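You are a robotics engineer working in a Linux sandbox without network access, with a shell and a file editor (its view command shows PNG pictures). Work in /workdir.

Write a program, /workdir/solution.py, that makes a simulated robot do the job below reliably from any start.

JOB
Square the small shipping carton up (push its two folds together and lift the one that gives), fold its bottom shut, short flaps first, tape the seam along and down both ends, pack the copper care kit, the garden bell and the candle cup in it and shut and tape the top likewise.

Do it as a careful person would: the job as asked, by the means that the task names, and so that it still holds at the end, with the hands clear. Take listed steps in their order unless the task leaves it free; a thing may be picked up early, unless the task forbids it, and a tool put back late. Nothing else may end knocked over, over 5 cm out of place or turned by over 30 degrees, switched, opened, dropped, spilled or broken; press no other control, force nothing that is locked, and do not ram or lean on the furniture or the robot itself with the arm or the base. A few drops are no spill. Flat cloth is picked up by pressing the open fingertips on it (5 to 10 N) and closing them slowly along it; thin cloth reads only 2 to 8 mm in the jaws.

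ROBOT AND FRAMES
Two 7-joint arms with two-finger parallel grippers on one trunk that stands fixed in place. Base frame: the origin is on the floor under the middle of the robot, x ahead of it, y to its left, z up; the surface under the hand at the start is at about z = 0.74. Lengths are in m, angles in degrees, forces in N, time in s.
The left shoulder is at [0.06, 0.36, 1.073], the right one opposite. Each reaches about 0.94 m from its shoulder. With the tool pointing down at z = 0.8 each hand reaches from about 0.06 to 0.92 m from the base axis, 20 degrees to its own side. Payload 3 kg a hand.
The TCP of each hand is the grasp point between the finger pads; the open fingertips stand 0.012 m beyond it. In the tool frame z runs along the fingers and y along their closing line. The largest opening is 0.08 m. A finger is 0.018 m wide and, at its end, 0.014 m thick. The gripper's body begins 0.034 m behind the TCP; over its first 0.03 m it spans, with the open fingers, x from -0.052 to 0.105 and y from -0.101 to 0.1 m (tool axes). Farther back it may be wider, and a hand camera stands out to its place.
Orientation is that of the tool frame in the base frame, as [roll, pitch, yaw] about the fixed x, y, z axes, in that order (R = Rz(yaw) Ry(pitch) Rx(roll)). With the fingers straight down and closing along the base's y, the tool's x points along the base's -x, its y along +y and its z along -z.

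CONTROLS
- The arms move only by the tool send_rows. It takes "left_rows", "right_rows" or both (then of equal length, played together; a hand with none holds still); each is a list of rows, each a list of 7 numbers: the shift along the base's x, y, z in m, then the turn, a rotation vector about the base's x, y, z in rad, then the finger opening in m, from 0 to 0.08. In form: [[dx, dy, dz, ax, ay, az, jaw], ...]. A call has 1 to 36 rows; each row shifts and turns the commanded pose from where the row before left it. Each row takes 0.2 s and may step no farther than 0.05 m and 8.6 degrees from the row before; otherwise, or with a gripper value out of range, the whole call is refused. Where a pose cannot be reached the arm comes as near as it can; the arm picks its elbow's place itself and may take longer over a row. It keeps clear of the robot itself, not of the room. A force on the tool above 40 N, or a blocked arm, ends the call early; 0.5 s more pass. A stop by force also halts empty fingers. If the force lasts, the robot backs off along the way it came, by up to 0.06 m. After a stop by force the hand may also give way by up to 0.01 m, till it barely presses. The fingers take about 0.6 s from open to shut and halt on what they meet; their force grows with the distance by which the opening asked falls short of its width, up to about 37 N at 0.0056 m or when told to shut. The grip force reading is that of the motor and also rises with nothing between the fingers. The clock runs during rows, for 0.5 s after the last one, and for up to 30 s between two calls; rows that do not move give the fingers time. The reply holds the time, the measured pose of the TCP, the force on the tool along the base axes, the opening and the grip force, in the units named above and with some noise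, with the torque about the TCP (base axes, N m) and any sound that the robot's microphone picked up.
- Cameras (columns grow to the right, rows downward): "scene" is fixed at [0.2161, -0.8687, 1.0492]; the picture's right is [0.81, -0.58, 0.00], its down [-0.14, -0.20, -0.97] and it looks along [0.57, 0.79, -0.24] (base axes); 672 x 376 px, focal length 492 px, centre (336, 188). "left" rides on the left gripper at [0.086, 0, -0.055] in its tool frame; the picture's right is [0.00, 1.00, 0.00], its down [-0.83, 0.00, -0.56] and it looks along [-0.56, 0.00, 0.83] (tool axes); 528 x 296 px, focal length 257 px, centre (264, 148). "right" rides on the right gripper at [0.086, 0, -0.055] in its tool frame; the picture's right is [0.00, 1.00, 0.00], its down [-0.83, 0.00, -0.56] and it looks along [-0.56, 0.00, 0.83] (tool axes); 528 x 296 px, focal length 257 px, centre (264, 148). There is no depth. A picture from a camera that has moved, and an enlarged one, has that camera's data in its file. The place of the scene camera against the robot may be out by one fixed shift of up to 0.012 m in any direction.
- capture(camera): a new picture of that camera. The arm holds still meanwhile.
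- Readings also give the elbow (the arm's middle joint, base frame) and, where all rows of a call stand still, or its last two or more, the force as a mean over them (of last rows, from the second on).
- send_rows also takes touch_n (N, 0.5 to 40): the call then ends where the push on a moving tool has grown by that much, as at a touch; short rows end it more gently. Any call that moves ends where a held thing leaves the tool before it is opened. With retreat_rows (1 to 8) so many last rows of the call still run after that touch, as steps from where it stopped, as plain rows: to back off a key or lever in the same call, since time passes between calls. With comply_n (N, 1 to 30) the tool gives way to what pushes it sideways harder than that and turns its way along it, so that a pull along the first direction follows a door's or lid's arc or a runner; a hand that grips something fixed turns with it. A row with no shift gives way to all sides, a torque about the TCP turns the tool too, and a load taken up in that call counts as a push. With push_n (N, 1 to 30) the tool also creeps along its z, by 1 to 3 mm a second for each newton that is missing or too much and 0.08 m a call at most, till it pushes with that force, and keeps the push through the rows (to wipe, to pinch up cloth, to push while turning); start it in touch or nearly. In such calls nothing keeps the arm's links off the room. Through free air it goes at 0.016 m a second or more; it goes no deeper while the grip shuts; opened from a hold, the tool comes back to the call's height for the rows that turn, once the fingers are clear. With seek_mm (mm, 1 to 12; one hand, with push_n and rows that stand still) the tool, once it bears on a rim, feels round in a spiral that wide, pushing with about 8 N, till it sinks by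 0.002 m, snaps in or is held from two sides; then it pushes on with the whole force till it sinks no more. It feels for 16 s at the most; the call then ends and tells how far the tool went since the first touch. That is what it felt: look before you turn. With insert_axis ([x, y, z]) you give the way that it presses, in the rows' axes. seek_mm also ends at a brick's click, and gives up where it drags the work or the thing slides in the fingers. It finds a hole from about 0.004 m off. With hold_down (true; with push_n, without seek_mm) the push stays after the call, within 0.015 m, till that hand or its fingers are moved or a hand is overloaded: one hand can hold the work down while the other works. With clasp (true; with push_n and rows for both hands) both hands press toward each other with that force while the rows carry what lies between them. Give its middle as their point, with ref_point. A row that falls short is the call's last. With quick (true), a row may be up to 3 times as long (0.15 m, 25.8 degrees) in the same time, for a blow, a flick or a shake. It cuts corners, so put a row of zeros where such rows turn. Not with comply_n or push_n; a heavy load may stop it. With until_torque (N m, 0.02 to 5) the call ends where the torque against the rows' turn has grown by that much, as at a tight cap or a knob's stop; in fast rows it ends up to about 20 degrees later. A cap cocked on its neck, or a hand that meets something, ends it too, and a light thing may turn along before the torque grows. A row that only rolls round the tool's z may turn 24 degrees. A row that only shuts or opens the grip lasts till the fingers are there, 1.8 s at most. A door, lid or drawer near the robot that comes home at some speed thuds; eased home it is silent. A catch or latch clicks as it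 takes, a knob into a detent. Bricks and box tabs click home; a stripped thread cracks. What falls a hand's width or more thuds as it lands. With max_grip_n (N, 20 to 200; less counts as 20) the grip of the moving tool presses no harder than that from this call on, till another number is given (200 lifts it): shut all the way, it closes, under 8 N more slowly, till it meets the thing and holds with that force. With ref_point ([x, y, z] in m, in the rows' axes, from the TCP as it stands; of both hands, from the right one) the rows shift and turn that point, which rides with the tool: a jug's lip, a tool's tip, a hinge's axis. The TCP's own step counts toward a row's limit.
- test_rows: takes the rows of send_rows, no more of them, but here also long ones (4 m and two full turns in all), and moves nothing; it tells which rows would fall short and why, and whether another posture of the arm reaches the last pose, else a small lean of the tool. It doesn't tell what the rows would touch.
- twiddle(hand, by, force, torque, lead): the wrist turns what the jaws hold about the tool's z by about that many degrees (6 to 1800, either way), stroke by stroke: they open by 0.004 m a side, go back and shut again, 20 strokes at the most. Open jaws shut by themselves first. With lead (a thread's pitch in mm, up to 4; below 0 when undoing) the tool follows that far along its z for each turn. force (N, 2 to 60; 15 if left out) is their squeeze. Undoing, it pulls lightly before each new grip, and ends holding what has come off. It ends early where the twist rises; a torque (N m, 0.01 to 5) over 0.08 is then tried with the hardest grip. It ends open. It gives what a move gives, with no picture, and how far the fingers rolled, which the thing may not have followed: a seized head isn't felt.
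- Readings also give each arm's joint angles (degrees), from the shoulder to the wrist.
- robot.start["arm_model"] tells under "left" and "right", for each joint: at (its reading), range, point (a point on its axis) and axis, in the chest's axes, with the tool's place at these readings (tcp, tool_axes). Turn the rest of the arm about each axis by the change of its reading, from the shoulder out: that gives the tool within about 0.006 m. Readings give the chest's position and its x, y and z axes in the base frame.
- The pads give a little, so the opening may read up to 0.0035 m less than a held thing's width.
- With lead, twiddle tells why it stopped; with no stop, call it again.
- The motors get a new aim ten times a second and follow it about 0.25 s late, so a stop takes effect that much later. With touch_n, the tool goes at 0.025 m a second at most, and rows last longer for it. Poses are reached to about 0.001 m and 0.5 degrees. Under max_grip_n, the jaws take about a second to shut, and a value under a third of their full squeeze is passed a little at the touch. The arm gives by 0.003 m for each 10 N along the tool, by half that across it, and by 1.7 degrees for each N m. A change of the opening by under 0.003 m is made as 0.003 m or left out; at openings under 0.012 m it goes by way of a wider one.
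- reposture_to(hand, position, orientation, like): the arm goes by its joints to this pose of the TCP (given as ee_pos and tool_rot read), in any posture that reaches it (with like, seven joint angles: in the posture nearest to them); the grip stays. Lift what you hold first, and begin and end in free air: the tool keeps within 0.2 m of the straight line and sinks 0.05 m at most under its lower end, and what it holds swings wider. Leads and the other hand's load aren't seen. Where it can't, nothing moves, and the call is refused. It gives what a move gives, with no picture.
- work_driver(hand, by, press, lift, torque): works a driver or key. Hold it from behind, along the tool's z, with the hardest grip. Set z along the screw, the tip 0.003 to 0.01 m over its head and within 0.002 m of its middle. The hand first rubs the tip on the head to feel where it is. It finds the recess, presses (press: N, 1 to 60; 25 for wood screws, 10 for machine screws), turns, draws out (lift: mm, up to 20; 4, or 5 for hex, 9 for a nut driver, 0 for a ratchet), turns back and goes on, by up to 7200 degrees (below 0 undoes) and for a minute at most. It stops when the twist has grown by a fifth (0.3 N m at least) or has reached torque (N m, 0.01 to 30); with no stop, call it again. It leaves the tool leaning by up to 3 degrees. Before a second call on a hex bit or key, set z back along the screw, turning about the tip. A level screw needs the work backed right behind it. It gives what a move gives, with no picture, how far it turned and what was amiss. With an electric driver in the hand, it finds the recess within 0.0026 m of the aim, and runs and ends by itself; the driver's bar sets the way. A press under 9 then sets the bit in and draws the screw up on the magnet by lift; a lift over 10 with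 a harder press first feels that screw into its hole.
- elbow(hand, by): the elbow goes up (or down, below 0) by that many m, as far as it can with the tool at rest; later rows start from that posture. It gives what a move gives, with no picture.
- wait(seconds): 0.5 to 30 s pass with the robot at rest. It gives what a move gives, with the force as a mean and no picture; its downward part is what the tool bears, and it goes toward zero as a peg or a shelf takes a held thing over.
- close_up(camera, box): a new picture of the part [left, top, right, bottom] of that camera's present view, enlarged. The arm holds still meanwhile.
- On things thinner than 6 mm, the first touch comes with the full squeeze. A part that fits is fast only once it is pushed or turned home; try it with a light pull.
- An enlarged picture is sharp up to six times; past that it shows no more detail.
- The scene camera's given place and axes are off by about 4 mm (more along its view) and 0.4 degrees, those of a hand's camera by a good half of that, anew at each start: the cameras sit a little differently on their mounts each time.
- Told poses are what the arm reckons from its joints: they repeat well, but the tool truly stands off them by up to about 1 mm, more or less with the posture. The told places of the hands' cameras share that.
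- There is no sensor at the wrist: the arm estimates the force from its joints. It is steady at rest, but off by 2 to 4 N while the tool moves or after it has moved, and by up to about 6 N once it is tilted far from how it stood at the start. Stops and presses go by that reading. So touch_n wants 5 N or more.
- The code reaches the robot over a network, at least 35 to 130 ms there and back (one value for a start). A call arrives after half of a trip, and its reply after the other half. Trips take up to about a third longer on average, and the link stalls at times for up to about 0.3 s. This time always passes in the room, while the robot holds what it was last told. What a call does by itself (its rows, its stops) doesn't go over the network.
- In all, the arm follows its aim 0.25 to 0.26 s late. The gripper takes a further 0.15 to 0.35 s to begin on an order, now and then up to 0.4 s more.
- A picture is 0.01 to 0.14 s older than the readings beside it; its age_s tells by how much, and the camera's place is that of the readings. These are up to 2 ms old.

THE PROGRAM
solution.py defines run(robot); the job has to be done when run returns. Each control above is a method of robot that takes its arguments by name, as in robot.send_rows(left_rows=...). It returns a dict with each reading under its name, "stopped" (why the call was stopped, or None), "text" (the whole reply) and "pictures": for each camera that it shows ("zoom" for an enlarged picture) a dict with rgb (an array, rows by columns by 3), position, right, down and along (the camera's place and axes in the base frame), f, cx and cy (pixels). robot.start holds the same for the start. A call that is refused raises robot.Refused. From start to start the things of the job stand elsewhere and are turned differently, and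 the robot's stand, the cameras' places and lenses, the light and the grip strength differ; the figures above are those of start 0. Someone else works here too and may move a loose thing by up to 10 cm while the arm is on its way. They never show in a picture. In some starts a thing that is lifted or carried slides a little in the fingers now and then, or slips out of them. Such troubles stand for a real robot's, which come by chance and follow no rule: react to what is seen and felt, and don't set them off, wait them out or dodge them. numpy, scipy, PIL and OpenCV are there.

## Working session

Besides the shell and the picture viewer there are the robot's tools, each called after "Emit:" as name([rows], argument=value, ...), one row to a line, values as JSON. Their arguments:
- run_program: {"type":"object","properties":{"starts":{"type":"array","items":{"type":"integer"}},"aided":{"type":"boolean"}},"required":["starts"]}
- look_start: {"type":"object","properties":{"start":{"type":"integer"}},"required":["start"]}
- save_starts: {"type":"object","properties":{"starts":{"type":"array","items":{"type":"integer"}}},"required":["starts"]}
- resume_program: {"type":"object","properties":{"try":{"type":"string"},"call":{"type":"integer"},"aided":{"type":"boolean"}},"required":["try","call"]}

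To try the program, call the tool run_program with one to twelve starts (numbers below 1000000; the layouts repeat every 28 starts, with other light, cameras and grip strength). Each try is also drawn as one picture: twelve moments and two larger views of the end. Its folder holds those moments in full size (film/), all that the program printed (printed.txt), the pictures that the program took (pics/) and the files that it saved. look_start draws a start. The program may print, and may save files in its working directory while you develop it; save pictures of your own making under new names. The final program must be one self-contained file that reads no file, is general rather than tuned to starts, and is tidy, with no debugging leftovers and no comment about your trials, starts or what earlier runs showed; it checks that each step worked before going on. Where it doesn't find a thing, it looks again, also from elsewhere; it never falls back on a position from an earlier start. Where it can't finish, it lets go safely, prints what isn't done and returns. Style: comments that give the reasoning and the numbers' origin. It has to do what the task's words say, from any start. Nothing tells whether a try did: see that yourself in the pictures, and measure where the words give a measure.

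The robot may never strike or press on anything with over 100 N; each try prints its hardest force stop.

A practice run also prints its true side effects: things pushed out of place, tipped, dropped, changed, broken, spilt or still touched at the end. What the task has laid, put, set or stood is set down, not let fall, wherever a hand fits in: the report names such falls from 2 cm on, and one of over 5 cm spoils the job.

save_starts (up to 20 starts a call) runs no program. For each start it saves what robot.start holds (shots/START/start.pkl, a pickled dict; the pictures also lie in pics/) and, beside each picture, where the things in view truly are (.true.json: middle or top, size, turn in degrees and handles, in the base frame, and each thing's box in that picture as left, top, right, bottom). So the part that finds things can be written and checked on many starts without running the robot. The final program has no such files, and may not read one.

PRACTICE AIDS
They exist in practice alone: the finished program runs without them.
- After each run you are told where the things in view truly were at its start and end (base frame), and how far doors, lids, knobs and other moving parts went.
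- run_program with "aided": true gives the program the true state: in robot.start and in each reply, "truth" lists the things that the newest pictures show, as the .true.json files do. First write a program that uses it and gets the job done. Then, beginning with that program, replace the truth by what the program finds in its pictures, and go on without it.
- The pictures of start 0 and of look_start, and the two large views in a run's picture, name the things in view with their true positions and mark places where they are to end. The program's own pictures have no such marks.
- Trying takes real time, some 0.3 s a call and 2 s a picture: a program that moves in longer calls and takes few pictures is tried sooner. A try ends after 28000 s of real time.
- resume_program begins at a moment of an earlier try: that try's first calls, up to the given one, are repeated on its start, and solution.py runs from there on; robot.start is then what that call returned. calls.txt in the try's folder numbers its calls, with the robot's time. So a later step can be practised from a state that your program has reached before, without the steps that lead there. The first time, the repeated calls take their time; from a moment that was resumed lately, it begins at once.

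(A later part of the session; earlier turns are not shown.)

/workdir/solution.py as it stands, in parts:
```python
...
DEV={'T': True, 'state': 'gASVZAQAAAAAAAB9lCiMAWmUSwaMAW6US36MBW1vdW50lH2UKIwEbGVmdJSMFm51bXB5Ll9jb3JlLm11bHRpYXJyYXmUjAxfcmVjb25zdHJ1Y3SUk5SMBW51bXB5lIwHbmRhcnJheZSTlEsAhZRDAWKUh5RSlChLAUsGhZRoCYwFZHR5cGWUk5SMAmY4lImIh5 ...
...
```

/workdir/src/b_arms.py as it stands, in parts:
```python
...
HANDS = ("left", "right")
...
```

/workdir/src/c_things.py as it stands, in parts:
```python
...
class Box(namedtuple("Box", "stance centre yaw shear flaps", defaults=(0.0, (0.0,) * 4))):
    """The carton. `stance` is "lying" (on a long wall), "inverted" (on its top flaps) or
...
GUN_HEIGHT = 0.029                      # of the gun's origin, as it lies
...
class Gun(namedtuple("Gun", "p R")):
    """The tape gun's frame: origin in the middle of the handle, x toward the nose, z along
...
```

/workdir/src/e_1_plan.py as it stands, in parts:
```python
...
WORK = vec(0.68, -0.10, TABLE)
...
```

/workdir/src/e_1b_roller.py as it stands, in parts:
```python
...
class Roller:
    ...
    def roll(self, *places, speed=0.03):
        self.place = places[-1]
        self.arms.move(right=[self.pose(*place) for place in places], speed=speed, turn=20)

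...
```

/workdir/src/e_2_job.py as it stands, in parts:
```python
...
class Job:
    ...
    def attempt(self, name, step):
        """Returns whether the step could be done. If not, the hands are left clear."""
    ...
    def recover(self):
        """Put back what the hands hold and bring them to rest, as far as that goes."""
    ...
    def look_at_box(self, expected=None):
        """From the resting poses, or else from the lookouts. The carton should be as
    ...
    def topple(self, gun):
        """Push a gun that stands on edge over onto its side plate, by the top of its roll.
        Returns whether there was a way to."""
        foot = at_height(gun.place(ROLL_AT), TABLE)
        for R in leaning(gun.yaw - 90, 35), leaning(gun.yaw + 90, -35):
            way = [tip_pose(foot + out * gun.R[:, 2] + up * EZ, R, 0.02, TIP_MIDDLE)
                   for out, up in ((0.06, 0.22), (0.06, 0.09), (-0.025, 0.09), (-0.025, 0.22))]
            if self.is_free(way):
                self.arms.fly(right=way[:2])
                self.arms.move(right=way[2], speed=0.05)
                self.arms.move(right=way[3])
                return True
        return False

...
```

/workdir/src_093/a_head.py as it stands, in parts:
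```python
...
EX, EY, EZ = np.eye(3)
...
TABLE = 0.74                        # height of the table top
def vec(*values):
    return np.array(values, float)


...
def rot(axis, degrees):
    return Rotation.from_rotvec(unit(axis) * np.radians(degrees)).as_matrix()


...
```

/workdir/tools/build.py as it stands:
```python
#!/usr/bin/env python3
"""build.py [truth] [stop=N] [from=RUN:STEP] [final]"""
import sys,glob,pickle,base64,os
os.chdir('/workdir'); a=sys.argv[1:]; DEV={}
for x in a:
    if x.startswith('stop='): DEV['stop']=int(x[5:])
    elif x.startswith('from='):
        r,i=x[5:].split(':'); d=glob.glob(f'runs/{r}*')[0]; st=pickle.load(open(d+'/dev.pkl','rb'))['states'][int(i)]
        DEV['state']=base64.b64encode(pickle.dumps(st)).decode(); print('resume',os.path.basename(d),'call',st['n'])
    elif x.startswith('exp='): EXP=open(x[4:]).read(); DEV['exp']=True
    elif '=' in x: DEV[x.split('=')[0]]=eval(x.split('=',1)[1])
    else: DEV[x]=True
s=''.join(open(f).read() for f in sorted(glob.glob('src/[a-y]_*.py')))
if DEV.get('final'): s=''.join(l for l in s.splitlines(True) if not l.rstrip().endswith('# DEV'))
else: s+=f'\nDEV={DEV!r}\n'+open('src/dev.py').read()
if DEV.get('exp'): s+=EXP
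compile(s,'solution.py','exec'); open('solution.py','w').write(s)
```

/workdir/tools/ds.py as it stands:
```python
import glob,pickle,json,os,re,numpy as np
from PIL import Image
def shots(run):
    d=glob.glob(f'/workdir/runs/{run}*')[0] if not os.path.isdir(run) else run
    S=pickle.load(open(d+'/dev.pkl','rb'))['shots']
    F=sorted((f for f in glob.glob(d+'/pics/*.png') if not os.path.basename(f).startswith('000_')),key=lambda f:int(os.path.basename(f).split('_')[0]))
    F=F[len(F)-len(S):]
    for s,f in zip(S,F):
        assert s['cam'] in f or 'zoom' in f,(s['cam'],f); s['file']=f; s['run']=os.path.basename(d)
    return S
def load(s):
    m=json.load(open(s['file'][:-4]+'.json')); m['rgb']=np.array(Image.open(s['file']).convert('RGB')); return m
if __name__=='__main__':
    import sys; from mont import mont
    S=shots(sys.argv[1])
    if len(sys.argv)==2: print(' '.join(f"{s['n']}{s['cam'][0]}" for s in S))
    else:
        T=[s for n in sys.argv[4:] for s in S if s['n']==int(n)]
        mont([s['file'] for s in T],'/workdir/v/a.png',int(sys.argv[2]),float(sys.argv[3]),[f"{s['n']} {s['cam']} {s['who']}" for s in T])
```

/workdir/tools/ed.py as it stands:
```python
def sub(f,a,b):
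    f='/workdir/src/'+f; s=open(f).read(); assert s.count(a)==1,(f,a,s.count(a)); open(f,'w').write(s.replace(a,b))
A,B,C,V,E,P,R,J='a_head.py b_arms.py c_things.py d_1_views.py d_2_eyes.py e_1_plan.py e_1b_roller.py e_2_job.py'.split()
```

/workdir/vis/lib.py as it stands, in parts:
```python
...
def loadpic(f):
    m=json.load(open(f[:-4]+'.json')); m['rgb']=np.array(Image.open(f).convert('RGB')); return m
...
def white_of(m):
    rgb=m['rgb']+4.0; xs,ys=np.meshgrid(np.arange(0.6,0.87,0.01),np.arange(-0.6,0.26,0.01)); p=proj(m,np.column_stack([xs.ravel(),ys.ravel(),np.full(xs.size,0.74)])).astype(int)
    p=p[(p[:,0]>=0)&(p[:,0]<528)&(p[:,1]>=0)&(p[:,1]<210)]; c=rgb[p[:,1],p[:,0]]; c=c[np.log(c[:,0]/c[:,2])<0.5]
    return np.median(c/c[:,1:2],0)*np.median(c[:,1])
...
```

Emit:
resume_program(try="094_start148", call=126, aided=true)

```text
start 148: the program ran to its end; ended at 342 s after 85 calls; force stops 0; side effects: ship carton back bottom is still touched; ship carton front bottom is still touched; picture: runs/099_start148/film.png
truly, at the start (base frame, m): small shipping carton middle [0.691, -0.146, 0.742], turned -74.0 degrees; copper care kit middle [0.8, 0.209, 0.756], turned -37.0 degrees; small shipping carton inside top [0.644, -0.16, 0.818], turned -74.0 degrees; garden bell middle [0.849, 0.036, 0.765], turned -115.0 degrees; candle cup middle [0.674, 0.238, 0.759], turned 140.0 degrees; small shipping carton left bottom flap middle [0.595, -0.137, 0.748], turned to 0.0 degrees (shut 90.0, open 0.0); small shipping carton front bottom flap middle [0.601, -0.172, 0.742], turned to 0.0 degrees (shut 90.0, open 0.0); small shipping carton back bottom flap middle [0.643, -0.316, 0.751], turned to 0.0 degrees (shut 90.0, open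 0.0); small shipping carton left wall middle [0.681, -0.112, 0.748], turned to 2.0 degrees (shut 90.0, open 0.0); small shipping carton right bottom flap middle [0.656, -0.349, 0.744], turned to -0.0 degrees (shut 90.0, open 0.0); small shipping carton back wall middle [0.733, -0.29, 0.751], turned to 178.0 degrees (shut 90.0, open 0.0); small shipping carton right wall middle [0.743, -0.324, 0.744], turned to 2.0 degrees (shut 90.0, open 0.0); small shipping carton left top flap middle [0.768, -0.087, 0.748], turned to 0.0 degrees (shut 90.0, open 0.0); small shipping carton front top flap middle [0.781, -0.12, 0.742], turned to 0.0 degrees (shut 90.0, open 0.0); small shipping carton back top flap middle [0.823, -0.264, 0.751], turned to 0.0 degrees (shut 90.0, open 0.0)
truly, at the end (base frame, m): small shipping carton middle [0.685, -0.026, 0.871], turned -180.0 degrees; copper care kit middle [0.78, 0.216, 0.756], turned -90.0 degrees; small shipping carton inside top [0.685, -0.103, 0.921], turned -180.0 degrees; garden bell middle [0.601, 0.182, 0.765], turned -54.0 degrees; candle cup middle [0.674, 0.238, 0.759], turned 140.0 degrees; small shipping carton right bottom flap middle [0.608, -0.104, 0.922], turned to 92.0 degrees (shut 90.0, open 0.0); small shipping carton right wall middle [0.57, -0.103, 0.871], turned to 87.4 degrees (shut 90.0, open 0.0); small shipping carton back bottom flap middle [0.679, -0.141, 0.927], turned to 90.4 degrees (shut 90.0, open 0.0); small shipping carton front bottom flap middle [0.685, -0.064, 0.927], turned to 90.5 degrees (shut 90.0, open 0.0); small shipping carton back wall middle [0.679, -0.179, 0.871], turned to 92.6 degrees (shut 90.0, open 0.0); small shipping carton left bottom flap middle [0.756, -0.101, 0.918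], turned to 98.0 degrees (shut 90.0, open 0.0); small shipping carton right top flap middle [0.57, -0.103, 0.781], turned to 0.0 degrees (shut 90.0, open 0.0); small shipping carton back top flap middle [0.679, -0.179, 0.778], turned to 1.1 degrees (shut 90.0, open 0.0); small shipping carton left top flap middle [0.794, -0.102, 0.782], turned to -0.0 degrees (shut 90.0, open 0.0); red tape gun middle [0.835, -0.325, 0.767], turned -89.0 degrees
truly, parts that move: small shipping carton left bottom flap turns from 90 (shut) to 0 (open) degrees: 0 at the start, 0 to 98.1 on the way, 98 at the end; small shipping carton front bottom flap turns from 90 (shut) to 0 (open) degrees: 0 at the start, 0 to 90.5 on the way, 90.5 at the end; small shipping carton back bottom flap turns from 90 (shut) to 0 (open) degrees: 0 at the start, 0 to 90.4 on the way, 90.4 at the end; small shipping carton left wall turns from 90 (shut) to 0 (open) degrees: 2 at the start, 2 to 87.5 on the way, 87.4 at the end; small shipping carton right bottom flap turns from 90 (shut) to 0 (open) degrees: -0 at the start, -0 to 92.1 on the way, 92 at the end; small shipping carton back wall turns from 90 (shut) to 0 (open) degrees: 178 at the start, 92.5 to 178 on the way, 92.6 at the end; small shipping carton right wall turns from 90 (shut) to 0 (open) degrees: 2 at the start, 2 to 87.5 on the way, 87.4 at the end; small shipping carton left top flap turns from 90 (shut) to 0 (open) degrees: 0 at the start, 0 to 0 on the way, -0 at the end
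8 injected drop
8 {'yaw': -47.0, 'tilt': 0, 'handles': [[0.629, -0.477, 0.769]]}
14 injected drop
14 {'yaw': -89.0, 'tilt': 176, 'handles': [[0.851, -0.231, 0.761]]}
18 the tape gun is not in sight
18 {'yaw': -89.0, 'tilt': 176, 'handles': [[0.851, -0.231, 0.761]]}
21 the tape gun is not in sight
21 {'yaw': -89.0, 'tilt': 176, 'handles': [[0.851, -0.231, 0.761]]}
23 the tape gun is not in sight
23 {'yaw': -89.0, 'tilt': 176, 'handles': [[0.851, -0.231, 0.761]]}
FAILED 6 tape call 211 Trouble('the tape gun is not in sight')
```

```bash
cd /workdir && cut -c1-260 runs/099_start148/log.txt | sed -n 14,50p
```

```text
143 [255] take_gun:1910 R p(0.759 -0.638 0.819) F(-2 -1 -4) T(0.05 0.02 -0.19) g22.0/40 q(-18 50 -5 83 9 37 -13) 
!! inject gun 8
145 [259] take_gun:1911 R p(0.670 -0.475 0.819) F(-2 -2 -0) T(0.14 -0.07 0.04) g0.0/32 q(12 35 -22 116 11 26 42) 
TROUBLE injected drop
146 [260] back_off:1252 R p(0.670 -0.475 0.819) F(1 1 1) T(-0.18 0.18 -0.16) g50.0/0 q(12 34 -22 116 10 26 41) 
147 [264] back_off:1254 R p(0.667 -0.471 1.061) F(-0 -1 2) T(0.30 -0.07 -0.02) g50.0/0 q(19 10 -29 110 -2 54 48) 
148 [265]  L p(0.603 -0.103 0.944) F(0 0 19) T(0.04 0.46 0.00) g58.8/0 q(31 30 12 102 -50 34 80) R p(0.668 -0.471 1.061) F(-0 -1 2) T(0.29 -0.08 -0.02) g50.0/0 q(19 10 -29 110 -2 54 48) 
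149 [268]  R p(0.618 -0.480 1.166) F(0 1 1) T(-0.04 0.13 0.06) g80.1/0 q(13 7 -26 95 1 85 -14) 
151 [270] ready_gun:1887<take_gun:1897 R p(0.619 -0.480 1.165) F(0 0 1) T(-0.06 0.10 0.06) g80.1/0 q(13 7 -26 95 2 85 -14) 
   > find_gun (0.6297 -0.4761) -47.4 met 0.88 err (0.3 0.6 0.0) -0.4
154 [272] take_gun:1897 R p(0.671 -0.522 0.869) F(1 -1 1) T(0.17 0.08 -0.06) g50.0/0 q(13 30 -27 115 15 30 25) 
   > find_gun (0.6294 -0.4765) -47.3 met 0.86 err (0.2 0.3 0.0) -0.3
156 [274] take_gun:1901 R p(0.672 -0.522 0.809) F(-0 -0 2) T(0.22 0.13 -0.03) g50.0/0 q(9 38 -23 114 19 24 22) 
157 [276] take_gun:1902 R p(0.671 -0.522 0.770) F(-0 -1 2) T(0.20 0.21 0.00) g50.0/0 q(7 42 -20 112 20 21 21) 
158 [278] take_gun:1904 R p(0.672 -0.522 0.769) F(-2 -2 3) T(0.29 0.10 -0.19) g22.0/40 q(7 42 -20 112 20 21 22) 
   > find_slide (2.6 -1.3 0.8) met 0.97 true (-0.0 0.4 0.0)
160 [279] take_gun:1910 R p(0.671 -0.522 0.819) F(-1 0 -4) T(0.09 0.13 -0.24) g22.0/40 q(10 36 -23 114 18 25 23) 
!! inject gun 14
162 [284] take_gun:1911 R p(0.640 -0.419 0.973) F(-3 -0 1) T(-0.07 -0.07 -0.44) g0.0/31 q(-5 29 -20 101 56 93 40) 
TROUBLE injected drop
163 [286] back_off:1252 R p(0.641 -0.419 0.973) F(-1 -0 1) T(-0.01 0.18 -0.19) g50.0/0 q(-5 29 -20 101 56 92 40) 
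164 [288] back_off:1254 R p(0.642 -0.441 1.059) F(-2 -1 -0) T(0.13 -0.11 -0.32) g50.0/0 q(-5 25 -22 95 55 100 47) 
165 [289]  L p(0.604 -0.104 0.944) F(-1 -2 18) T(0.33 0.23 0.04) g59.2/0 q(32 30 12 102 -50 34 80) R p(0.641 -0.441 1.060) F(-1 1 0) T(0.00 -0.02 -0.15) g50.0/0 q(-5 25 -22 95 55 101 47) 
166 [293]  R p(0.619 -0.479 1.164) F(-0 -0 1) T(0.01 0.10 -0.07) g79.8/0 q(6 7 -18 96 1 85 -13) 
168 [294] ready_gun:1887<take_gun:1897 R p(0.619 -0.481 1.165) F(-0 0 -0) T(-0.04 0.01 -0.10) g79.8/0 q(6 7 -18 95 0 85 -13) 
   > find_gun TROUBLE the tape gun is not in sight met 0.32
170 [296] ready_gun:1887<take_gun:1897 R p(0.619 -0.587 1.149) F(1 -1 2) T(0.03 0.15 -0.01) g79.8/0 q(-1 10 -23 95 4 78 -10) 
   > find_gun TROUBLE the tape gun is not in sight met 0.52
172 [299] ready_gun:1887<take_gun:1897 R p(0.614 -0.349 1.155) F(-1 -3 1) T(0.24 -0.08 -0.05) g79.8/0 q(12 1 -10 104 -1 79 -13) 
   > find_gun TROUBLE the tape gun is not in sight met 0.20
174 [301] ready_gun:1887<take_gun:1897 R p(0.551 -0.520 1.191) F(1 -1 1) T(0.14 0.29 -0.25) g79.8/0 q(4 1 -17 98 -13 95 -42) 
   > find_gun TROUBLE the tape gun is not in sight met 0.37
TROUBLE the tape gun is not in sight
176 [302] back_off:1254 R p(0.559 -0.516 1.191) F(-0 1 0) T(-0.18 0.09 -0.01) g79.8/0 q(4 2 -16 97 -12 95 -42) 
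177 [304]  L p(0.604 -0.104 0.944) F(-0 -1 18) T(0.23 0.23 0.00) g59.2/0 q(32 30 12 102 -50 34 80) R p(0.559 -0.516 1.191) F(-0 1 -0) T(-0.18 0.12 0.00) g79.8/0 q(4 2 -16 97 -12 95 -42) 
178 [306]  R p(0.619 -0.480 1.165) F(-1 -0 1) T(-0.09 -0.05 -0.09) g79.8/0 q(4 6 -17 96 0 85 -13) 
180 [307] ready_gun:1887<take_gun:1897 R p(0.619 -0.480 1.165) F(0 0 1) T(-0.10 0.15 -0.08) g79.8/0 q(4 6 -17 96 0 85 -12) 
```

View /workdir/runs/099_start148/film.png

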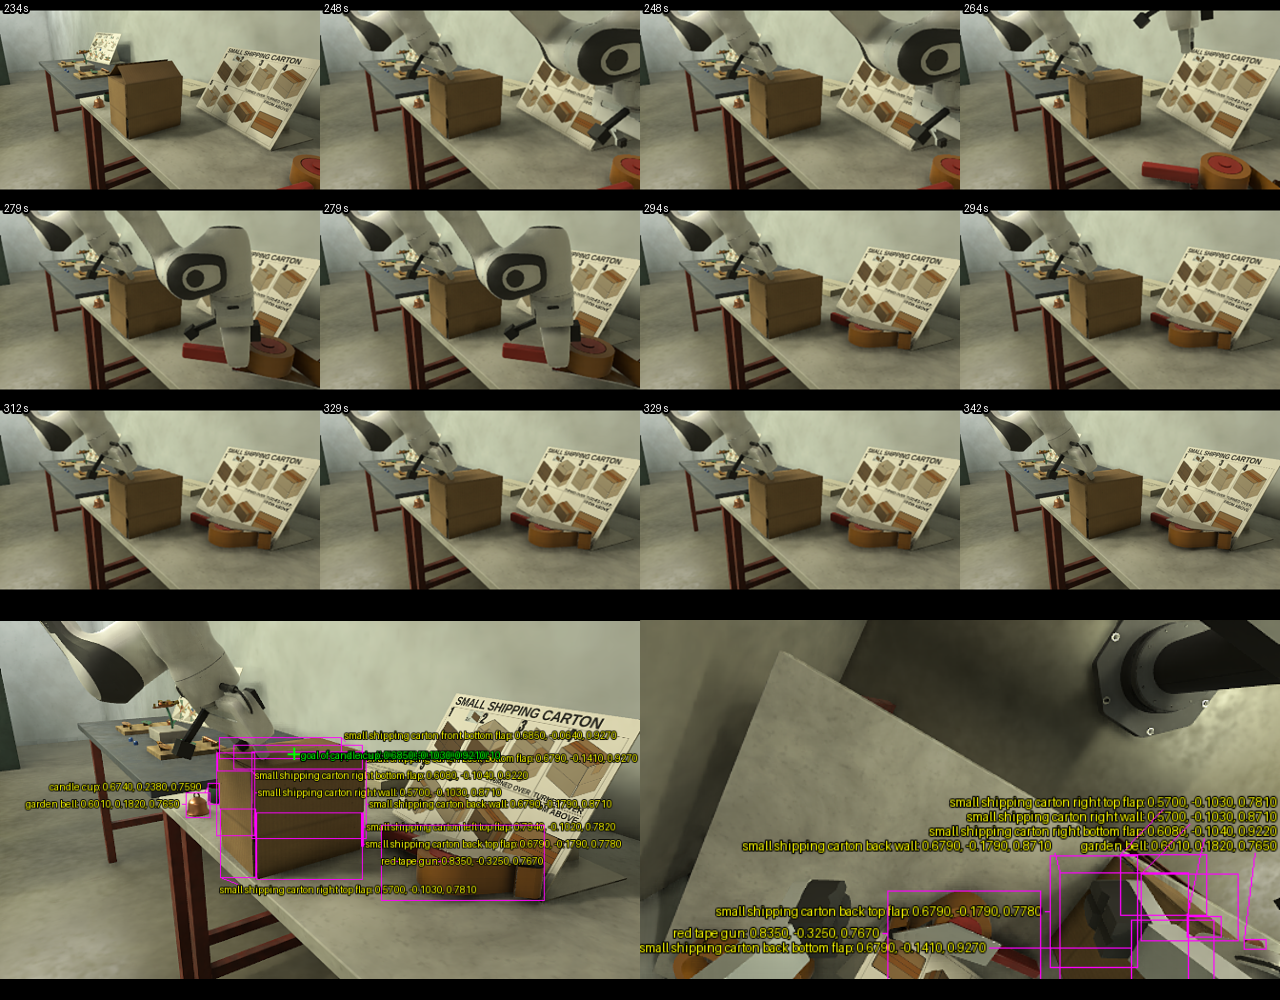

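```bash
cd /workdir && cat > ex/t13.py <<'E'
def experiment(job, spy):
    spy.step = '6 tape'
    x, y, yaw = DEV['home']; job.gun_home = Gun(vec(x, y, TABLE + GUN_HEIGHT), rot(EZ, yaw))
    if job.box is None:
        job.box = Box(DEV.get('stance', 'inverted'), WORK, 0.0, 0.0, (95.0, 95.0, 60.0, 60.0)); job.left_edge = 0.4
        job.eyes.white = {h: vec(*w) for h, w in DEV['white'].items()}
    job.recover(); job.look_at_box()
    print(job.attempt('seal', job.seal), job.attempt('tidy', job.tidy_gun))
E
grep -m2 find_gun runs/099_start148/log.txt; tail -3 runs/098_start148/calls.txt; sed -n 196,208p runs/093_start149/calls.txt | cut -c1-150; grep -n "" runs/093_start140/calls.txt | sed -n 196,208p | cut -c1-150; cat runs/093_start140/printed.txt | cut -c1-150 | head; python3 tools/build.py T from=094_start148:6 exp=ex/t13.py "home=(0.70,-0.65,10)"
```

```text
   > find_gun (0.7000 -0.6231) -14.3 met 0.91
   > find_gun (0.6988 -0.6229) -14.6 met 0.82 err (-0.3 0.5 0.0) -0.6
173 304.6 s capture
174 308.0 s send_rows
175 308.1 s capture
196 326.4 s capture
197 326.6 s capture
198 329.4 s send_rows
199 329.4 s capture
200 331.3 s send_rows
201 331.4 s capture
202 333.7 s send_rows
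203 333.7 s capture
204 336.6 s send_rows
205 336.6 s capture
206 337.8 s send_rows
207 339.8 s send_rows
208 342.6 s send_rows
196:196 347.4 s send_rows
197:197 347.5 s capture
198:198 353.7 s send_rows
199:199 354.8 s send_rows
200:200 356.3 s send_rows
201:201 357.8 s send_rows
202:202 359.9 s send_rows
203:203 362.7 s send_rows
204:204 362.8 s capture
205:205 366.7 s send_rows
206:206 369.0 s reposture_to
207:207 369.1 s capture
208:208 369.1 s capture
Trying to tape the top: a pose was out of reach
Getting clear: a pose was out of reach
Getting clear: a pose was out of reach
Getting clear: a pose was out of reach
Trying to tape the top: a pose was out of reach
Getting clear: a pose was out of reach
Getting clear: a pose was out of reach
Getting clear: a pose was out of reach
Getting clear: a pose was out of reach
Trying to tape the top: a pose was out of reach
resume 094_start148 call 126
```

```bash
cd /workdir && python3 tools/build.py T from=094_start148:6 exp=ex/t13.py "home=(0.699,-0.623,-14.6)" n=175; python3 - <<'E'
exec(open('/workdir/vis/lib.py').read())
d='runs/093_start149/pics'; import os; print(sorted(os.listdir(d))[:4], [f for f in sorted(os.listdir(d)) if f.endswith('png') and '135'<f<'215'])
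print({h:white_of(loadpic(sorted(glob.glob(d+f'/00[1-9]_{h}.png'))[0])).tolist() for h in HANDS})
E
sed -n 140,150p runs/093_start149/calls.txt; cut -c1-200 runs/093_start149/printed.txt | head -3
```

```text
resume 094_start148 call 126
['000_left.json', '000_left.png', '000_right.json', '000_right.png'] ['139_left.png', '140_right.png', '142_left.png', '143_right.png', '153_left.png', '154_right.png', '156_left.png', '157_right.png', '165_left.png', '166_right.png', '167_left.png', '168_right.png', '170_left.png', '171_right.png', '175_left.png', '176_right.png', '178_right.png', '180_right.png', '184_right.png', '193_left.png', '194_right.png', '195_left.png', '196_right.png', '199_left.png', '200_right.png', '203_left.png', '204_right.png', '206_right.png', '208_right.png', '210_right.png', '212_right.png']
{'left': [166.0, 166.0, 137.0079365079365], 'right': [172.77477477477476, 172.0, 136.27053140096618]}
140 252.5 s capture
141 252.6 s capture
142 255.2 s send_rows
143 255.3 s capture
144 255.4 s capture
145 258.5 s send_rows
146 260.9 s send_rows
147 261.0 s capture
148 261.1 s capture
149 263.9 s send_rows
150 264.0 s capture
Trying to tape the bottom: stopped in row 13 (right hand): the held thing left the tool; the commanded pose is now the measured one
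Trying to tape the bottom: the tape gun is not in sight
Trying to tape the bottom: the tape gun is not in sight
```

Emit:
resume_program(try="098_start148", call=175, aided=true)

```text
start 148: the program ran to its end; ended at 824 s after 375 calls; force stops 0; side effects: none; picture: runs/100_start148/film.png
truly, at the start (base frame, m): small shipping carton middle [0.691, -0.146, 0.742], turned -74.0 degrees; copper care kit middle [0.8, 0.209, 0.756], turned -37.0 degrees; small shipping carton inside top [0.644, -0.16, 0.818], turned -74.0 degrees; garden bell middle [0.849, 0.036, 0.765], turned -115.0 degrees; candle cup middle [0.674, 0.238, 0.759], turned 140.0 degrees; small shipping carton left bottom flap middle [0.595, -0.137, 0.748], turned to 0.0 degrees (shut 90.0, open 0.0); small shipping carton front bottom flap middle [0.601, -0.172, 0.742], turned to 0.0 degrees (shut 90.0, open 0.0); small shipping carton back bottom flap middle [0.643, -0.316, 0.751], turned to 0.0 degrees (shut 90.0, open 0.0); small shipping carton left wall middle [0.681, -0.112, 0.748], turned to 2.0 degrees (shut 90.0, open 0.0); small shipping carton right bottom flap middle [0.656, -0.349, 0.744], turned to -0.0 degrees (shut 90.0, open 0.0); small shipping carton back wall middle [0.733, -0.29, 0.751], turned to 178.0 degrees (shut 90.0, open 0.0); small shipping carton right wall middle [0.743, -0.324, 0.744], turned to 2.0 degrees (shut 90.0, open 0.0); small shipping carton left top flap middle [0.768, -0.087, 0.748], turned to 0.0 degrees (shut 90.0, open 0.0); small shipping carton front top flap middle [0.781, -0.12, 0.742], turned to 0.0 degrees (shut 90.0, open 0.0); small shipping carton back top flap middle [0.823, -0.264, 0.751], turned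 to 0.0 degrees (shut 90.0, open 0.0)
truly, at the end (base frame, m): small shipping carton middle [0.64, 0.036, 0.871], turned 178.0 degrees; copper care kit middle [0.78, 0.216, 0.756], turned -90.0 degrees; candle cup middle [0.674, 0.238, 0.759], turned 140.0 degrees; small shipping carton front bottom flap middle [0.639, 0.006, 0.95], turned to 53.2 degrees (shut 90.0, open 0.0); small shipping carton right bottom flap middle [0.56, -0.039, 0.922], turned to 91.7 degrees (shut 90.0, open 0.0); small shipping carton back bottom flap middle [0.629, -0.086, 0.95], turned to 53.3 degrees (shut 90.0, open 0.0); small shipping carton right wall middle [0.522, -0.036, 0.871], turned to 87.4 degrees (shut 90.0, open 0.0); small shipping carton left bottom flap middle [0.708, -0.041, 0.918], turned to 97.3 degrees (shut 90.0, open 0.0); small shipping carton back wall middle [0.628, -0.117, 0.871], turned to 92.6 degrees (shut 90.0, open 0.0); small shipping carton right top flap middle [0.522, -0.036, 0.782], turned to -0.0 degrees (shut 90.0, open 0.0); small shipping carton front top flap middle [0.64, 0.035, 0.778], turned to 1.2 degrees (shut 90.0, open 0.0)
truly, parts that move: small shipping carton left bottom flap turns from 90 (shut) to 0 (open) degrees: 0 at the start, 0 to 98.1 on the way, 97.3 at the end; small shipping carton front bottom flap turns from 90 (shut) to 0 (open) degrees: 0 at the start, 0 to 90.5 on the way, 53.2 at the end; small shipping carton back bottom flap turns from 90 (shut) to 0 (open) degrees: 0 at the start, 0 to 90.4 on the way, 53.3 at the end; small shipping carton left wall turns from 90 (shut) to 0 (open) degrees: 2 at the start, 2 to 87.4 on the way, 87.4 at the end; small shipping carton right bottom flap turns from 90 (shut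) to 0 (open) degrees: -0 at the start, -0 to 92.1 on the way, 91.7 at the end; small shipping carton back wall turns from 90 (shut) to 0 (open) degrees: 178 at the start, 92.4 to 178 on the way, 92.6 at the end; small shipping carton right wall turns from 90 (shut) to 0 (open) degrees: 2 at the start, 2 to 87.6 on the way, 87.4 at the end; small shipping carton left top flap turns from 90 (shut) to 0 (open) degrees: 0 at the start, 0 to 0 on the way, 0 at the end
Trying to seal: stopped in row 28 (right hand): the arm was blocked; the commanded pose is now the measured one
Trying to seal: stopped in row 28 (right hand): the arm was blocked; the commanded pose is now the measured one
Trying to seal: the tape gun is not in sight
Trying to seal: the tape gun is not in sight
Trying to seal: the tape gun is not in sight
Trying to seal: the tape gun is not in sight
Trying to seal: the tape gun is not in sight
Trying to seal: the tape gun is not in sight
Trying to tidy: stopped in row 23 (right hand): the arm was blocked (forearm on something outside); the commanded pose is now the measured one
Trying to tidy: stopped in row 23 (right hand): the arm was blocked (forearm on something outside); the commanded pose is now the measured one
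Trying to tidy: the tape gun is not in sight
Trying to tidy: stopped in row 24 (right hand): the arm was blocked (forearm on something outside); the commanded pose is now the measured one
Trying to tidy: stopped in row 23 (right hand): the arm was blocked (forearm on something outside); the commanded pose is now the measured one
Trying to tidy: stopped in row 23 (right hand): the arm was blocked (forearm on something outside); the commanded pose is now the measured one
Trying to tidy: stopped in row 24 (right hand): the arm was blocked; the commanded pose is now the measured one
Trying to tidy: stopped in row 24 (right hand): the arm was blocked (forearm on something outside); the commanded pose is now the measured one
False False
ok 16 calls 550
```

```bash
cd /workdir && cut -c1-330 runs/100_start148/log.txt | grep -v has_moved | sed -n 12,50p
```

```text
   > find_gun (0.8280 -0.4156) 177.7 met 0.40 err (7.1 3.6 22.2) -0.3
195 [334] topple:1853<ready_gun:1891 R p(0.696 -0.477 0.840) F(-2 1 2) T(-0.07 -0.05 -0.07) g20.3/0 q(-15 41 -4 95 42 63 49) 
196 [336] topple:1854<ready_gun:1891 R p(0.698 -0.392 0.840) F(-1 -2 0) T(0.12 -0.04 -0.16) g20.3/0 q(-9 38 -2 101 44 56 52) 
197 [337] topple:1855<ready_gun:1891 R p(0.697 -0.392 0.969) F(-2 0 1) T(-0.01 -0.04 -0.13) g20.3/0 q(-9 26 -3 100 39 66 61) 
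198 [341] ready_gun:1887<take_gun:1897 R p(0.619 -0.479 1.164) F(-0 0 1) T(-0.11 0.11 0.01) g80.1/0 q(-10 6 -2 96 -1 85 -12) 
   > find_gun (0.8290 -0.3572) 175.0 met 0.39 err (6.2 2.4 22.2) -1.0
201 [345] topple:1853<ready_gun:1891 R p(0.693 -0.412 0.840) F(-2 -0 1) T(-0.09 -0.11 -0.01) g19.9/0 q(-11 37 -2 102 45 56 52) 
202 [348] topple:1854<ready_gun:1891 R p(0.700 -0.328 0.840) F(-1 1 2) T(-0.14 -0.15 -0.09) g19.9/0 q(-5 36 1 104 47 51 56) 
203 [349] topple:1855<ready_gun:1891 R p(0.700 -0.329 0.971) F(-1 -0 1) T(-0.04 -0.17 -0.11) g19.9/0 q(-4 23 -1 104 42 60 66) 
204 [353] ready_gun:1887<take_gun:1897 R p(0.619 -0.481 1.165) F(0 -1 2) T(0.11 0.06 -0.10) g79.8/0 q(-9 6 -3 96 -1 85 -12) 
   > find_gun (0.8322 -0.3019) 169.4 met 0.37 err (4.8 4.2 22.2) -3.6
207 [357] topple:1853<ready_gun:1891 R p(0.692 -0.343 0.841) F(-2 -0 1) T(-0.04 -0.22 -0.18) g19.6/0 q(-16 35 12 108 43 44 -119) 
208 [360] topple:1854<ready_gun:1891 R p(0.707 -0.260 0.840) F(-1 -3 1) T(-0.10 -0.09 -0.06) g19.6/0 q(-10 37 15 106 44 38 -113) 
209 [361] topple:1855<ready_gun:1891 R p(0.707 -0.260 0.969) F(-2 -0 1) T(0.00 -0.17 -0.15) g19.6/0 q(-11 23 14 108 39 49 -104) 
210 [365] ready_gun:1887<take_gun:1897 R p(0.618 -0.480 1.164) F(-1 -0 -0) T(0.05 0.00 -0.08) g79.8/0 q(-11 6 -1 96 -1 85 -12) 
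   > find_gun (0.8449 -0.2436) 167.9 met 0.52 err (4.4 1.7 22.2) -2.1
213 [371] draw_out:1873<ready_gun:1892 R p(0.874 -0.250 0.836) F(-0 -1 2) T(0.02 0.13 0.13) g79.8/0 q(0 58 10 74 -40 25 -131) the right forearm leant on something, up to 24 N | stopped in row 28 (right hand): the arm was blocked; the commanded pose is now the measured one
!! recover <run_path>.Trouble: stopped in row 28 (right hand): the arm was blocked; the commanded pose is now the measured one
214 [374] back_off:1254<recover:1228 R p(0.861 -0.247 1.060) F(-2 -1 3) T(0.11 0.05 -0.07) g79.8/0 q(-4 37 19 77 -32 42 -141) 
215 [376] back_off:1254<recover:1228 L p(0.582 -0.100 1.070) F(0 -1 0) T(0.19 0.29 0.06) g59.8/0 q(28 17 18 104 -39 43 69) 
216 [379] rest:1267<recover:1228 L p(0.537 0.071 1.212) F(0 1 0) T(-0.20 0.20 -0.08) g79.8/0 q(12 -4 18 104 3 75 -21) 
217 [383] rest:1267<recover:1228 R p(0.536 -0.271 1.201) F(-1 0 2) T(0.02 0.06 -0.05) g79.8/0 q(-10 -17 17 118 9 75 -46) 
218 [384] take_resting_posture:1275<rest:1269 R p(0.536 -0.272 1.201) F(-1 -1 2) T(0.09 -0.09 0.00) g79.8/0 q(2 -16 6 118 5 74 -43) 
   > find_box inverted (0.6595 -0.0994) yaw -0.2 shear 3.0 flaps (102 97 54 54) met 0.83 err (-1.1 0.3) -0.2 true shear 2.6 flaps (98 92 53 53) tilt 90
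223 [388] hold_seam:1830<seal:1803 L p(0.582 -0.099 1.041) F(-0 0 -0) T(-0.04 0.16 -0.03) g79.8/0 q(28 19 17 105 -41 41 72) 
226 [390] hold_seam:1832<seal:1803 L p(0.582 -0.100 0.957) F(0 -1 8) T(0.15 0.21 0.16) g69.6/0 q(31 26 14 107 -49 34 80) 
227 [393] hold_seam:1833<seal:1803 L p(0.582 -0.100 0.944) F(0 1 21) T(0.39 0.34 0.01) g58.8/0 q(32 27 13 107 -51 33 82) 
230 [396] ready_gun:1887<take_gun:1897 R p(0.618 -0.480 1.165) F(-2 -1 -1) T(0.09 0.09 -0.21) g79.8/0 q(-10 6 -2 96 -1 85 -12) 
   > find_gun (0.8450 -0.2430) 168.3 met 0.50 err (4.4 1.9 22.2) -1.7
233 [402] draw_out:1873<ready_gun:1892 R p(0.874 -0.251 0.836) F(-1 -1 2) T(0.05 -0.10 -0.04) g79.8/0 q(1 57 9 74 -39 25 -132) the right forearm leant on something, up to 15 N | stopped in row 28 (right hand): the arm was blocked; the commanded pose is now the measured one
!! recover <run_path>.Trouble: stopped in row 28 (right hand): the arm was blocked; the commanded pose is now the measured one
234 [405] back_off:1254<recover:1228 R p(0.861 -0.248 1.060) F(-2 -1 1) T(0.05 -0.21 0.15) g79.8/0 q(-4 37 18 77 -31 42 -142) 
235 [407] back_off:1254<recover:1228 L p(0.570 -0.101 1.070) F(-1 -0 1) T(0.01 0.22 -0.08) g59.5/0 q(30 16 17 106 -39 43 70) 
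236 [410] rest:1267<recover:1228 L p(0.536 0.071 1.212) F(0 -0 -0) T(-0.04 0.12 0.08) g79.4/0 q(15 -5 15 104 3 75 -21) 
237 [414] rest:1267<recover:1228 R p(0.536 -0.273 1.202) F(0 -2 1) T(0.31 0.18 -0.04) g79.8/0 q(-9 -17 16 118 8 75 -46) 
238 [415] take_resting_posture:1275<rest:1269 R p(0.536 -0.271 1.201) F(1 -1 3) T(0.16 0.24 -0.08) g79.8/0 q(2 -16 7 118 5 75 -43) 
   > find_box inverted (0.6499 -0.0991) yaw 0.8 shear 2.5 flaps (100 97 53 54) met 0.82 err (-1.7 0.2) -0.2 true shear 2.6 flaps (98 92 53 53) tilt 90
243 [419] turn_between_hands:1632<seal:1800 L p(0.649 0.024 0.953) F(-0 -1 2) T(0.23 0.04 0.13) g49.3/0 q(8 27 14 108 70 47 -120) R p(0.652 -0.223 0.953) F(-2 1 2) T(-0.20 -0.04 -0.30) g49.7/0 q(2 23 -2 113 64 67 -130) 
246 [421] turn_between_hands:1633<seal:1800 L p(0.647 0.010 0.893) F(-0 -1 3) T(0.26 0.05 -0.04) g49.3/0 q(9 34 16 106 73 44 -126) R p(0.651 -0.208 0.894) F(-0 -1 1) T(-0.13 -0.02 -0.04) g49.7/0 q(2 29 -0 112 67 63 -135) 
```

View /workdir/runs/100_start148/film.png

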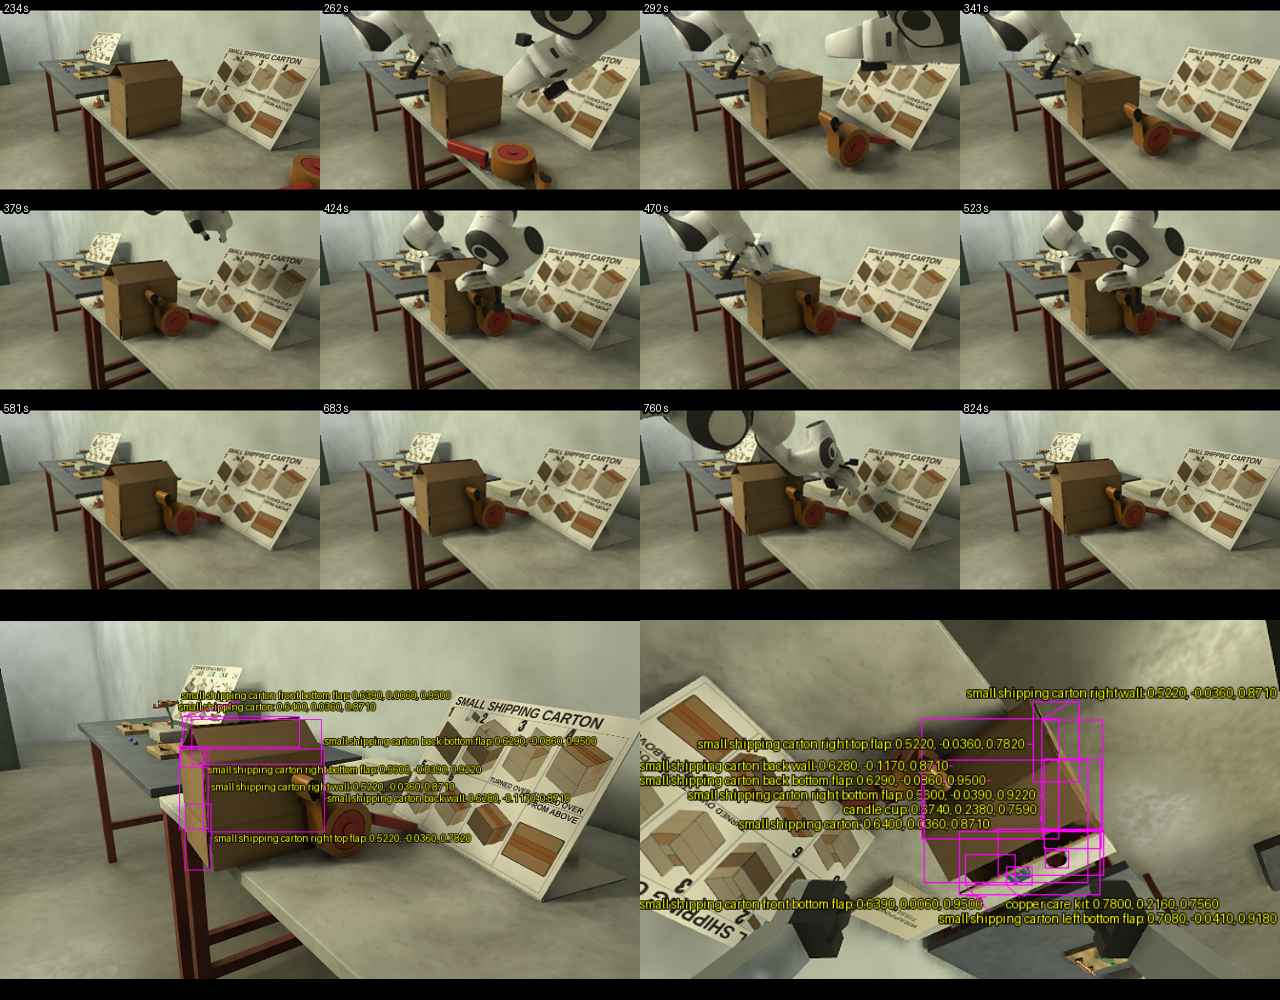

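```bash
cd /workdir && cat > /tmp/e.py <<'E'
exec(open('/workdir/tools/ed.py').read())
sub(J,'''        """Push a gun that stands on edge over onto its side plate, by the top of its roll.
        Returns whether there was a way to."""''','''        """Push a gun that stands on edge over onto its side plate. The face of the roll has
        to rise as it tips, so the fingers rise too. Returns whether there was a way to."""''')
sub(J,"((0.06, 0.22), (0.06, 0.09), (-0.025, 0.09), (-0.025, 0.22))","((0.06, 0.22), (0.06, 0.06), (-0.025, 0.115), (-0.025, 0.22))")
E
python3 /tmp/e.py; python3 tools/build.py T once from=094_start148:6 exp=ex/t13.py "home=(0.699,-0.623,-14.6)" n=175
```

```text
resume 094_start148 call 126
```

```bash
cd /workdir && sed -i 's/    job.recover(); job.look_at_box()/    Job.recover(job); job.look_at_box()/' ex/t13.py && python3 tools/build.py T once from=094_start148:6 exp=ex/t13.py "home=(0.699,-0.623,-14.6)" n=175
```

```text
resume 094_start148 call 126
```

Emit:
resume_program(try="098_start148", call=175, aided=true)

```text
start 148: the program ran to its end; ended at 373 s after 38 calls; force stops 0; side effects: none; picture: runs/101_start148/film.png
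truly, at the start (base frame, m): small shipping carton middle [0.691, -0.146, 0.742], turned -74.0 degrees; copper care kit middle [0.8, 0.209, 0.756], turned -37.0 degrees; small shipping carton inside top [0.644, -0.16, 0.818], turned -74.0 degrees; garden bell middle [0.849, 0.036, 0.765], turned -115.0 degrees; candle cup middle [0.674, 0.238, 0.759], turned 140.0 degrees; small shipping carton left bottom flap middle [0.595, -0.137, 0.748], turned to 0.0 degrees (shut 90.0, open 0.0); small shipping carton front bottom flap middle [0.601, -0.172, 0.742], turned to 0.0 degrees (shut 90.0, open 0.0); small shipping carton back bottom flap middle [0.643, -0.316, 0.751], turned to 0.0 degrees (shut 90.0, open 0.0); small shipping carton left wall middle [0.681, -0.112, 0.748], turned to 2.0 degrees (shut 90.0, open 0.0); small shipping carton right bottom flap middle [0.656, -0.349, 0.744], turned to -0.0 degrees (shut 90.0, open 0.0); small shipping carton back wall middle [0.733, -0.29, 0.751], turned to 178.0 degrees (shut 90.0, open 0.0); small shipping carton right wall middle [0.743, -0.324, 0.744], turned to 2.0 degrees (shut 90.0, open 0.0); small shipping carton left top flap middle [0.768, -0.087, 0.748], turned to 0.0 degrees (shut 90.0, open 0.0); small shipping carton front top flap middle [0.781, -0.12, 0.742], turned to 0.0 degrees (shut 90.0, open 0.0); small shipping carton back top flap middle [0.823, -0.264, 0.751], turned to 0.0 degrees (shut 90.0, open 0.0)
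truly, at the end (base frame, m): small shipping carton middle [0.663, -0.023, 0.871], turned -179.0 degrees; copper care kit middle [0.78, 0.216, 0.756], turned -90.0 degrees; small shipping carton inside top [0.664, -0.1, 0.921], turned -179.0 degrees; garden bell middle [0.601, 0.182, 0.765], turned -54.0 degrees; candle cup middle [0.674, 0.238, 0.759], turned 140.0 degrees; small shipping carton back bottom flap middle [0.659, -0.146, 0.95], turned to 53.3 degrees (shut 90.0, open 0.0); small shipping carton front bottom flap middle [0.663, -0.054, 0.95], turned to 53.4 degrees (shut 90.0, open 0.0); small shipping carton right bottom flap middle [0.587, -0.103, 0.922], turned to 91.9 degrees (shut 90.0, open 0.0); small shipping carton back wall middle [0.66, -0.177, 0.871], turned to 92.6 degrees (shut 90.0, open 0.0); small shipping carton right wall middle [0.549, -0.103, 0.871], turned to 87.4 degrees (shut 90.0, open 0.0); small shipping carton left bottom flap middle [0.735, -0.097, 0.918], turned to 97.7 degrees (shut 90.0, open 0.0)
truly, parts that move: small shipping carton left bottom flap turns from 90 (shut) to 0 (open) degrees: 0 at the start, 0 to 98 on the way, 97.7 at the end; small shipping carton front bottom flap turns from 90 (shut) to 0 (open) degrees: 0 at the start, 0 to 90.5 on the way, 53.4 at the end; small shipping carton back bottom flap turns from 90 (shut) to 0 (open) degrees: 0 at the start, 0 to 90.4 on the way, 53.3 at the end; small shipping carton left wall turns from 90 (shut) to 0 (open) degrees: 2 at the start, 2 to 87.4 on the way, 87.4 at the end; small shipping carton right bottom flap turns from 90 (shut) to 0 (open) degrees: -0 at the start, -0 to 92 on the way, 91.9 at the end; small shipping carton back wall turns from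 90 (shut) to 0 (open) degrees: 178 at the start, 92.6 to 178 on the way, 92.6 at the end; small shipping carton right wall turns from 90 (shut) to 0 (open) degrees: 2 at the start, 2 to 87.4 on the way, 87.4 at the end; small shipping carton left top flap turns from 90 (shut) to 0 (open) degrees: 0 at the start, 0 to 0 on the way, 0 at the end
Trying to seal: a pose was out of reach
Getting clear: a pose was out of reach
Getting clear: a pose was out of reach
FAILED 6 tape call 213 RuntimeError('once')
```

```bash
cd /workdir && cut -c1-330 runs/101_start148/log.txt | grep -v has_moved | sed -n 12,32p
```

```text
195 [334] topple:1853<ready_gun:1891 R p(0.696 -0.476 0.810) F(-2 0 2) T(-0.07 -0.10 -0.05) g20.3/0 q(-15 44 -4 94 42 61 47) 
196 [336] topple:1854<ready_gun:1891 R p(0.697 -0.392 0.864) F(-2 1 1) T(-0.14 -0.17 -0.13) g20.3/0 q(-9 35 -2 102 43 58 53) 
197 [338] topple:1855<ready_gun:1891 R p(0.697 -0.393 0.970) F(-1 -0 1) T(0.00 0.00 -0.17) g20.3/0 q(-8 25 -4 101 40 66 60) 
198 [341] ready_gun:1887<take_gun:1897 R p(0.618 -0.481 1.165) F(0 0 1) T(-0.09 0.16 0.00) g80.1/0 q(-9 6 -3 96 -1 85 -12) 
   > find_gun (0.8498 -0.3062) 160.3 met 0.91 err (-1.3 0.5 0.0) 0.3
201 [345] draw_out:1873<ready_gun:1892 R p(0.822 -0.296 0.809) F(-2 -1 2) T(0.15 -0.08 0.03) g80.1/0 q(4 70 1 43 3 76 23) 
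202 [347] draw_out:1874<ready_gun:1892 R p(0.821 -0.296 0.769) F(-1 -0 2) T(0.08 0.09 -0.01) g80.1/0 q(4 76 1 39 3 75 23) 
203 [349] draw_out:1876<ready_gun:1892 R p(0.821 -0.296 0.769) F(1 -1 1) T(0.13 0.09 -0.07) g22.0/40 q(4 76 1 39 3 74 22) 
204 [355] draw_out:1877<ready_gun:1892 R p(0.692 -0.625 0.769) F(0 0 1) T(-0.02 0.20 -0.12) g22.0/40 q(-10 49 -16 94 34 38 93) 
205 [357] draw_out:1878<ready_gun:1892 R p(0.692 -0.626 0.769) F(-1 -0 -1) T(0.05 -0.25 -0.14) g79.8/0 q(-10 49 -15 95 35 38 92) 
206 [358] draw_out:1879<ready_gun:1892 R p(0.692 -0.625 0.920) F(0 2 1) T(-0.08 0.13 0.02) g79.8/0 q(-6 33 -22 98 28 50 98) 
207 [361] ready_gun:1887<take_gun:1897 R p(0.680 -0.601 1.078) F(-0 1 1) T(-0.06 0.10 -0.08) g79.8/0 q(30 82 -109 88 90 111 119) right hand out of reach, approached as far as the arm can: row 9 (row 9: joint 7 at its end (1 is at the shoulder); short by 0.007 m and 8.0 degrees)
!! recover <run_path>.Trouble: a pose was out of reach
208 [362] back_off:1254<recover:1228 R p(0.678 -0.603 1.078) F(0 -0 1) T(0.20 0.16 -0.04) g79.8/0 q(30 82 -109 88 90 111 118) 
209 [364] back_off:1254<recover:1228 L p(0.581 -0.102 1.060) F(1 -1 1) T(0.10 0.28 0.04) g59.8/0 q(29 18 17 104 -40 43 71) 
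210 [366] rest:1267<recover:1228 L p(0.536 0.072 1.202) F(1 1 0) T(0.00 0.11 0.00) g79.8/0 q(13 -5 17 106 3 74 -21) 
211 [367] rest:1267<recover:1228 R p(0.677 -0.603 1.077) F(-1 -1 1) T(0.18 0.00 -0.02) g79.8/0 q(30 82 -109 88 90 111 118) right hand out of reach, approached as far as the arm can: row 2 (row 2: joint 7 at its end (1 is at the shoulder); short by 0.018 m and 6.0 degrees)
212 [368] rest:1267<recover:1228 R p(0.677 -0.603 1.077) F(-0 -1 1) T(0.17 0.01 -0.02) g79.8/0 q(30 82 -109 88 90 111 118) right hand out of reach, approached as far as the arm can: row 2 (row 2: joint 7 at its end (1 is at the shoulder); short by 0.019 m and 7.0 degrees)
213 [373] take_resting_posture:1275<recover:1228 R p(0.536 -0.271 1.201) F(-1 -0 1) T(0.11 -0.03 -0.05) g79.8/0 q(3 -17 6 118 5 74 -43) 
Traceback (most recent call last):
  File "solution.py", line 1213, in attempt
```

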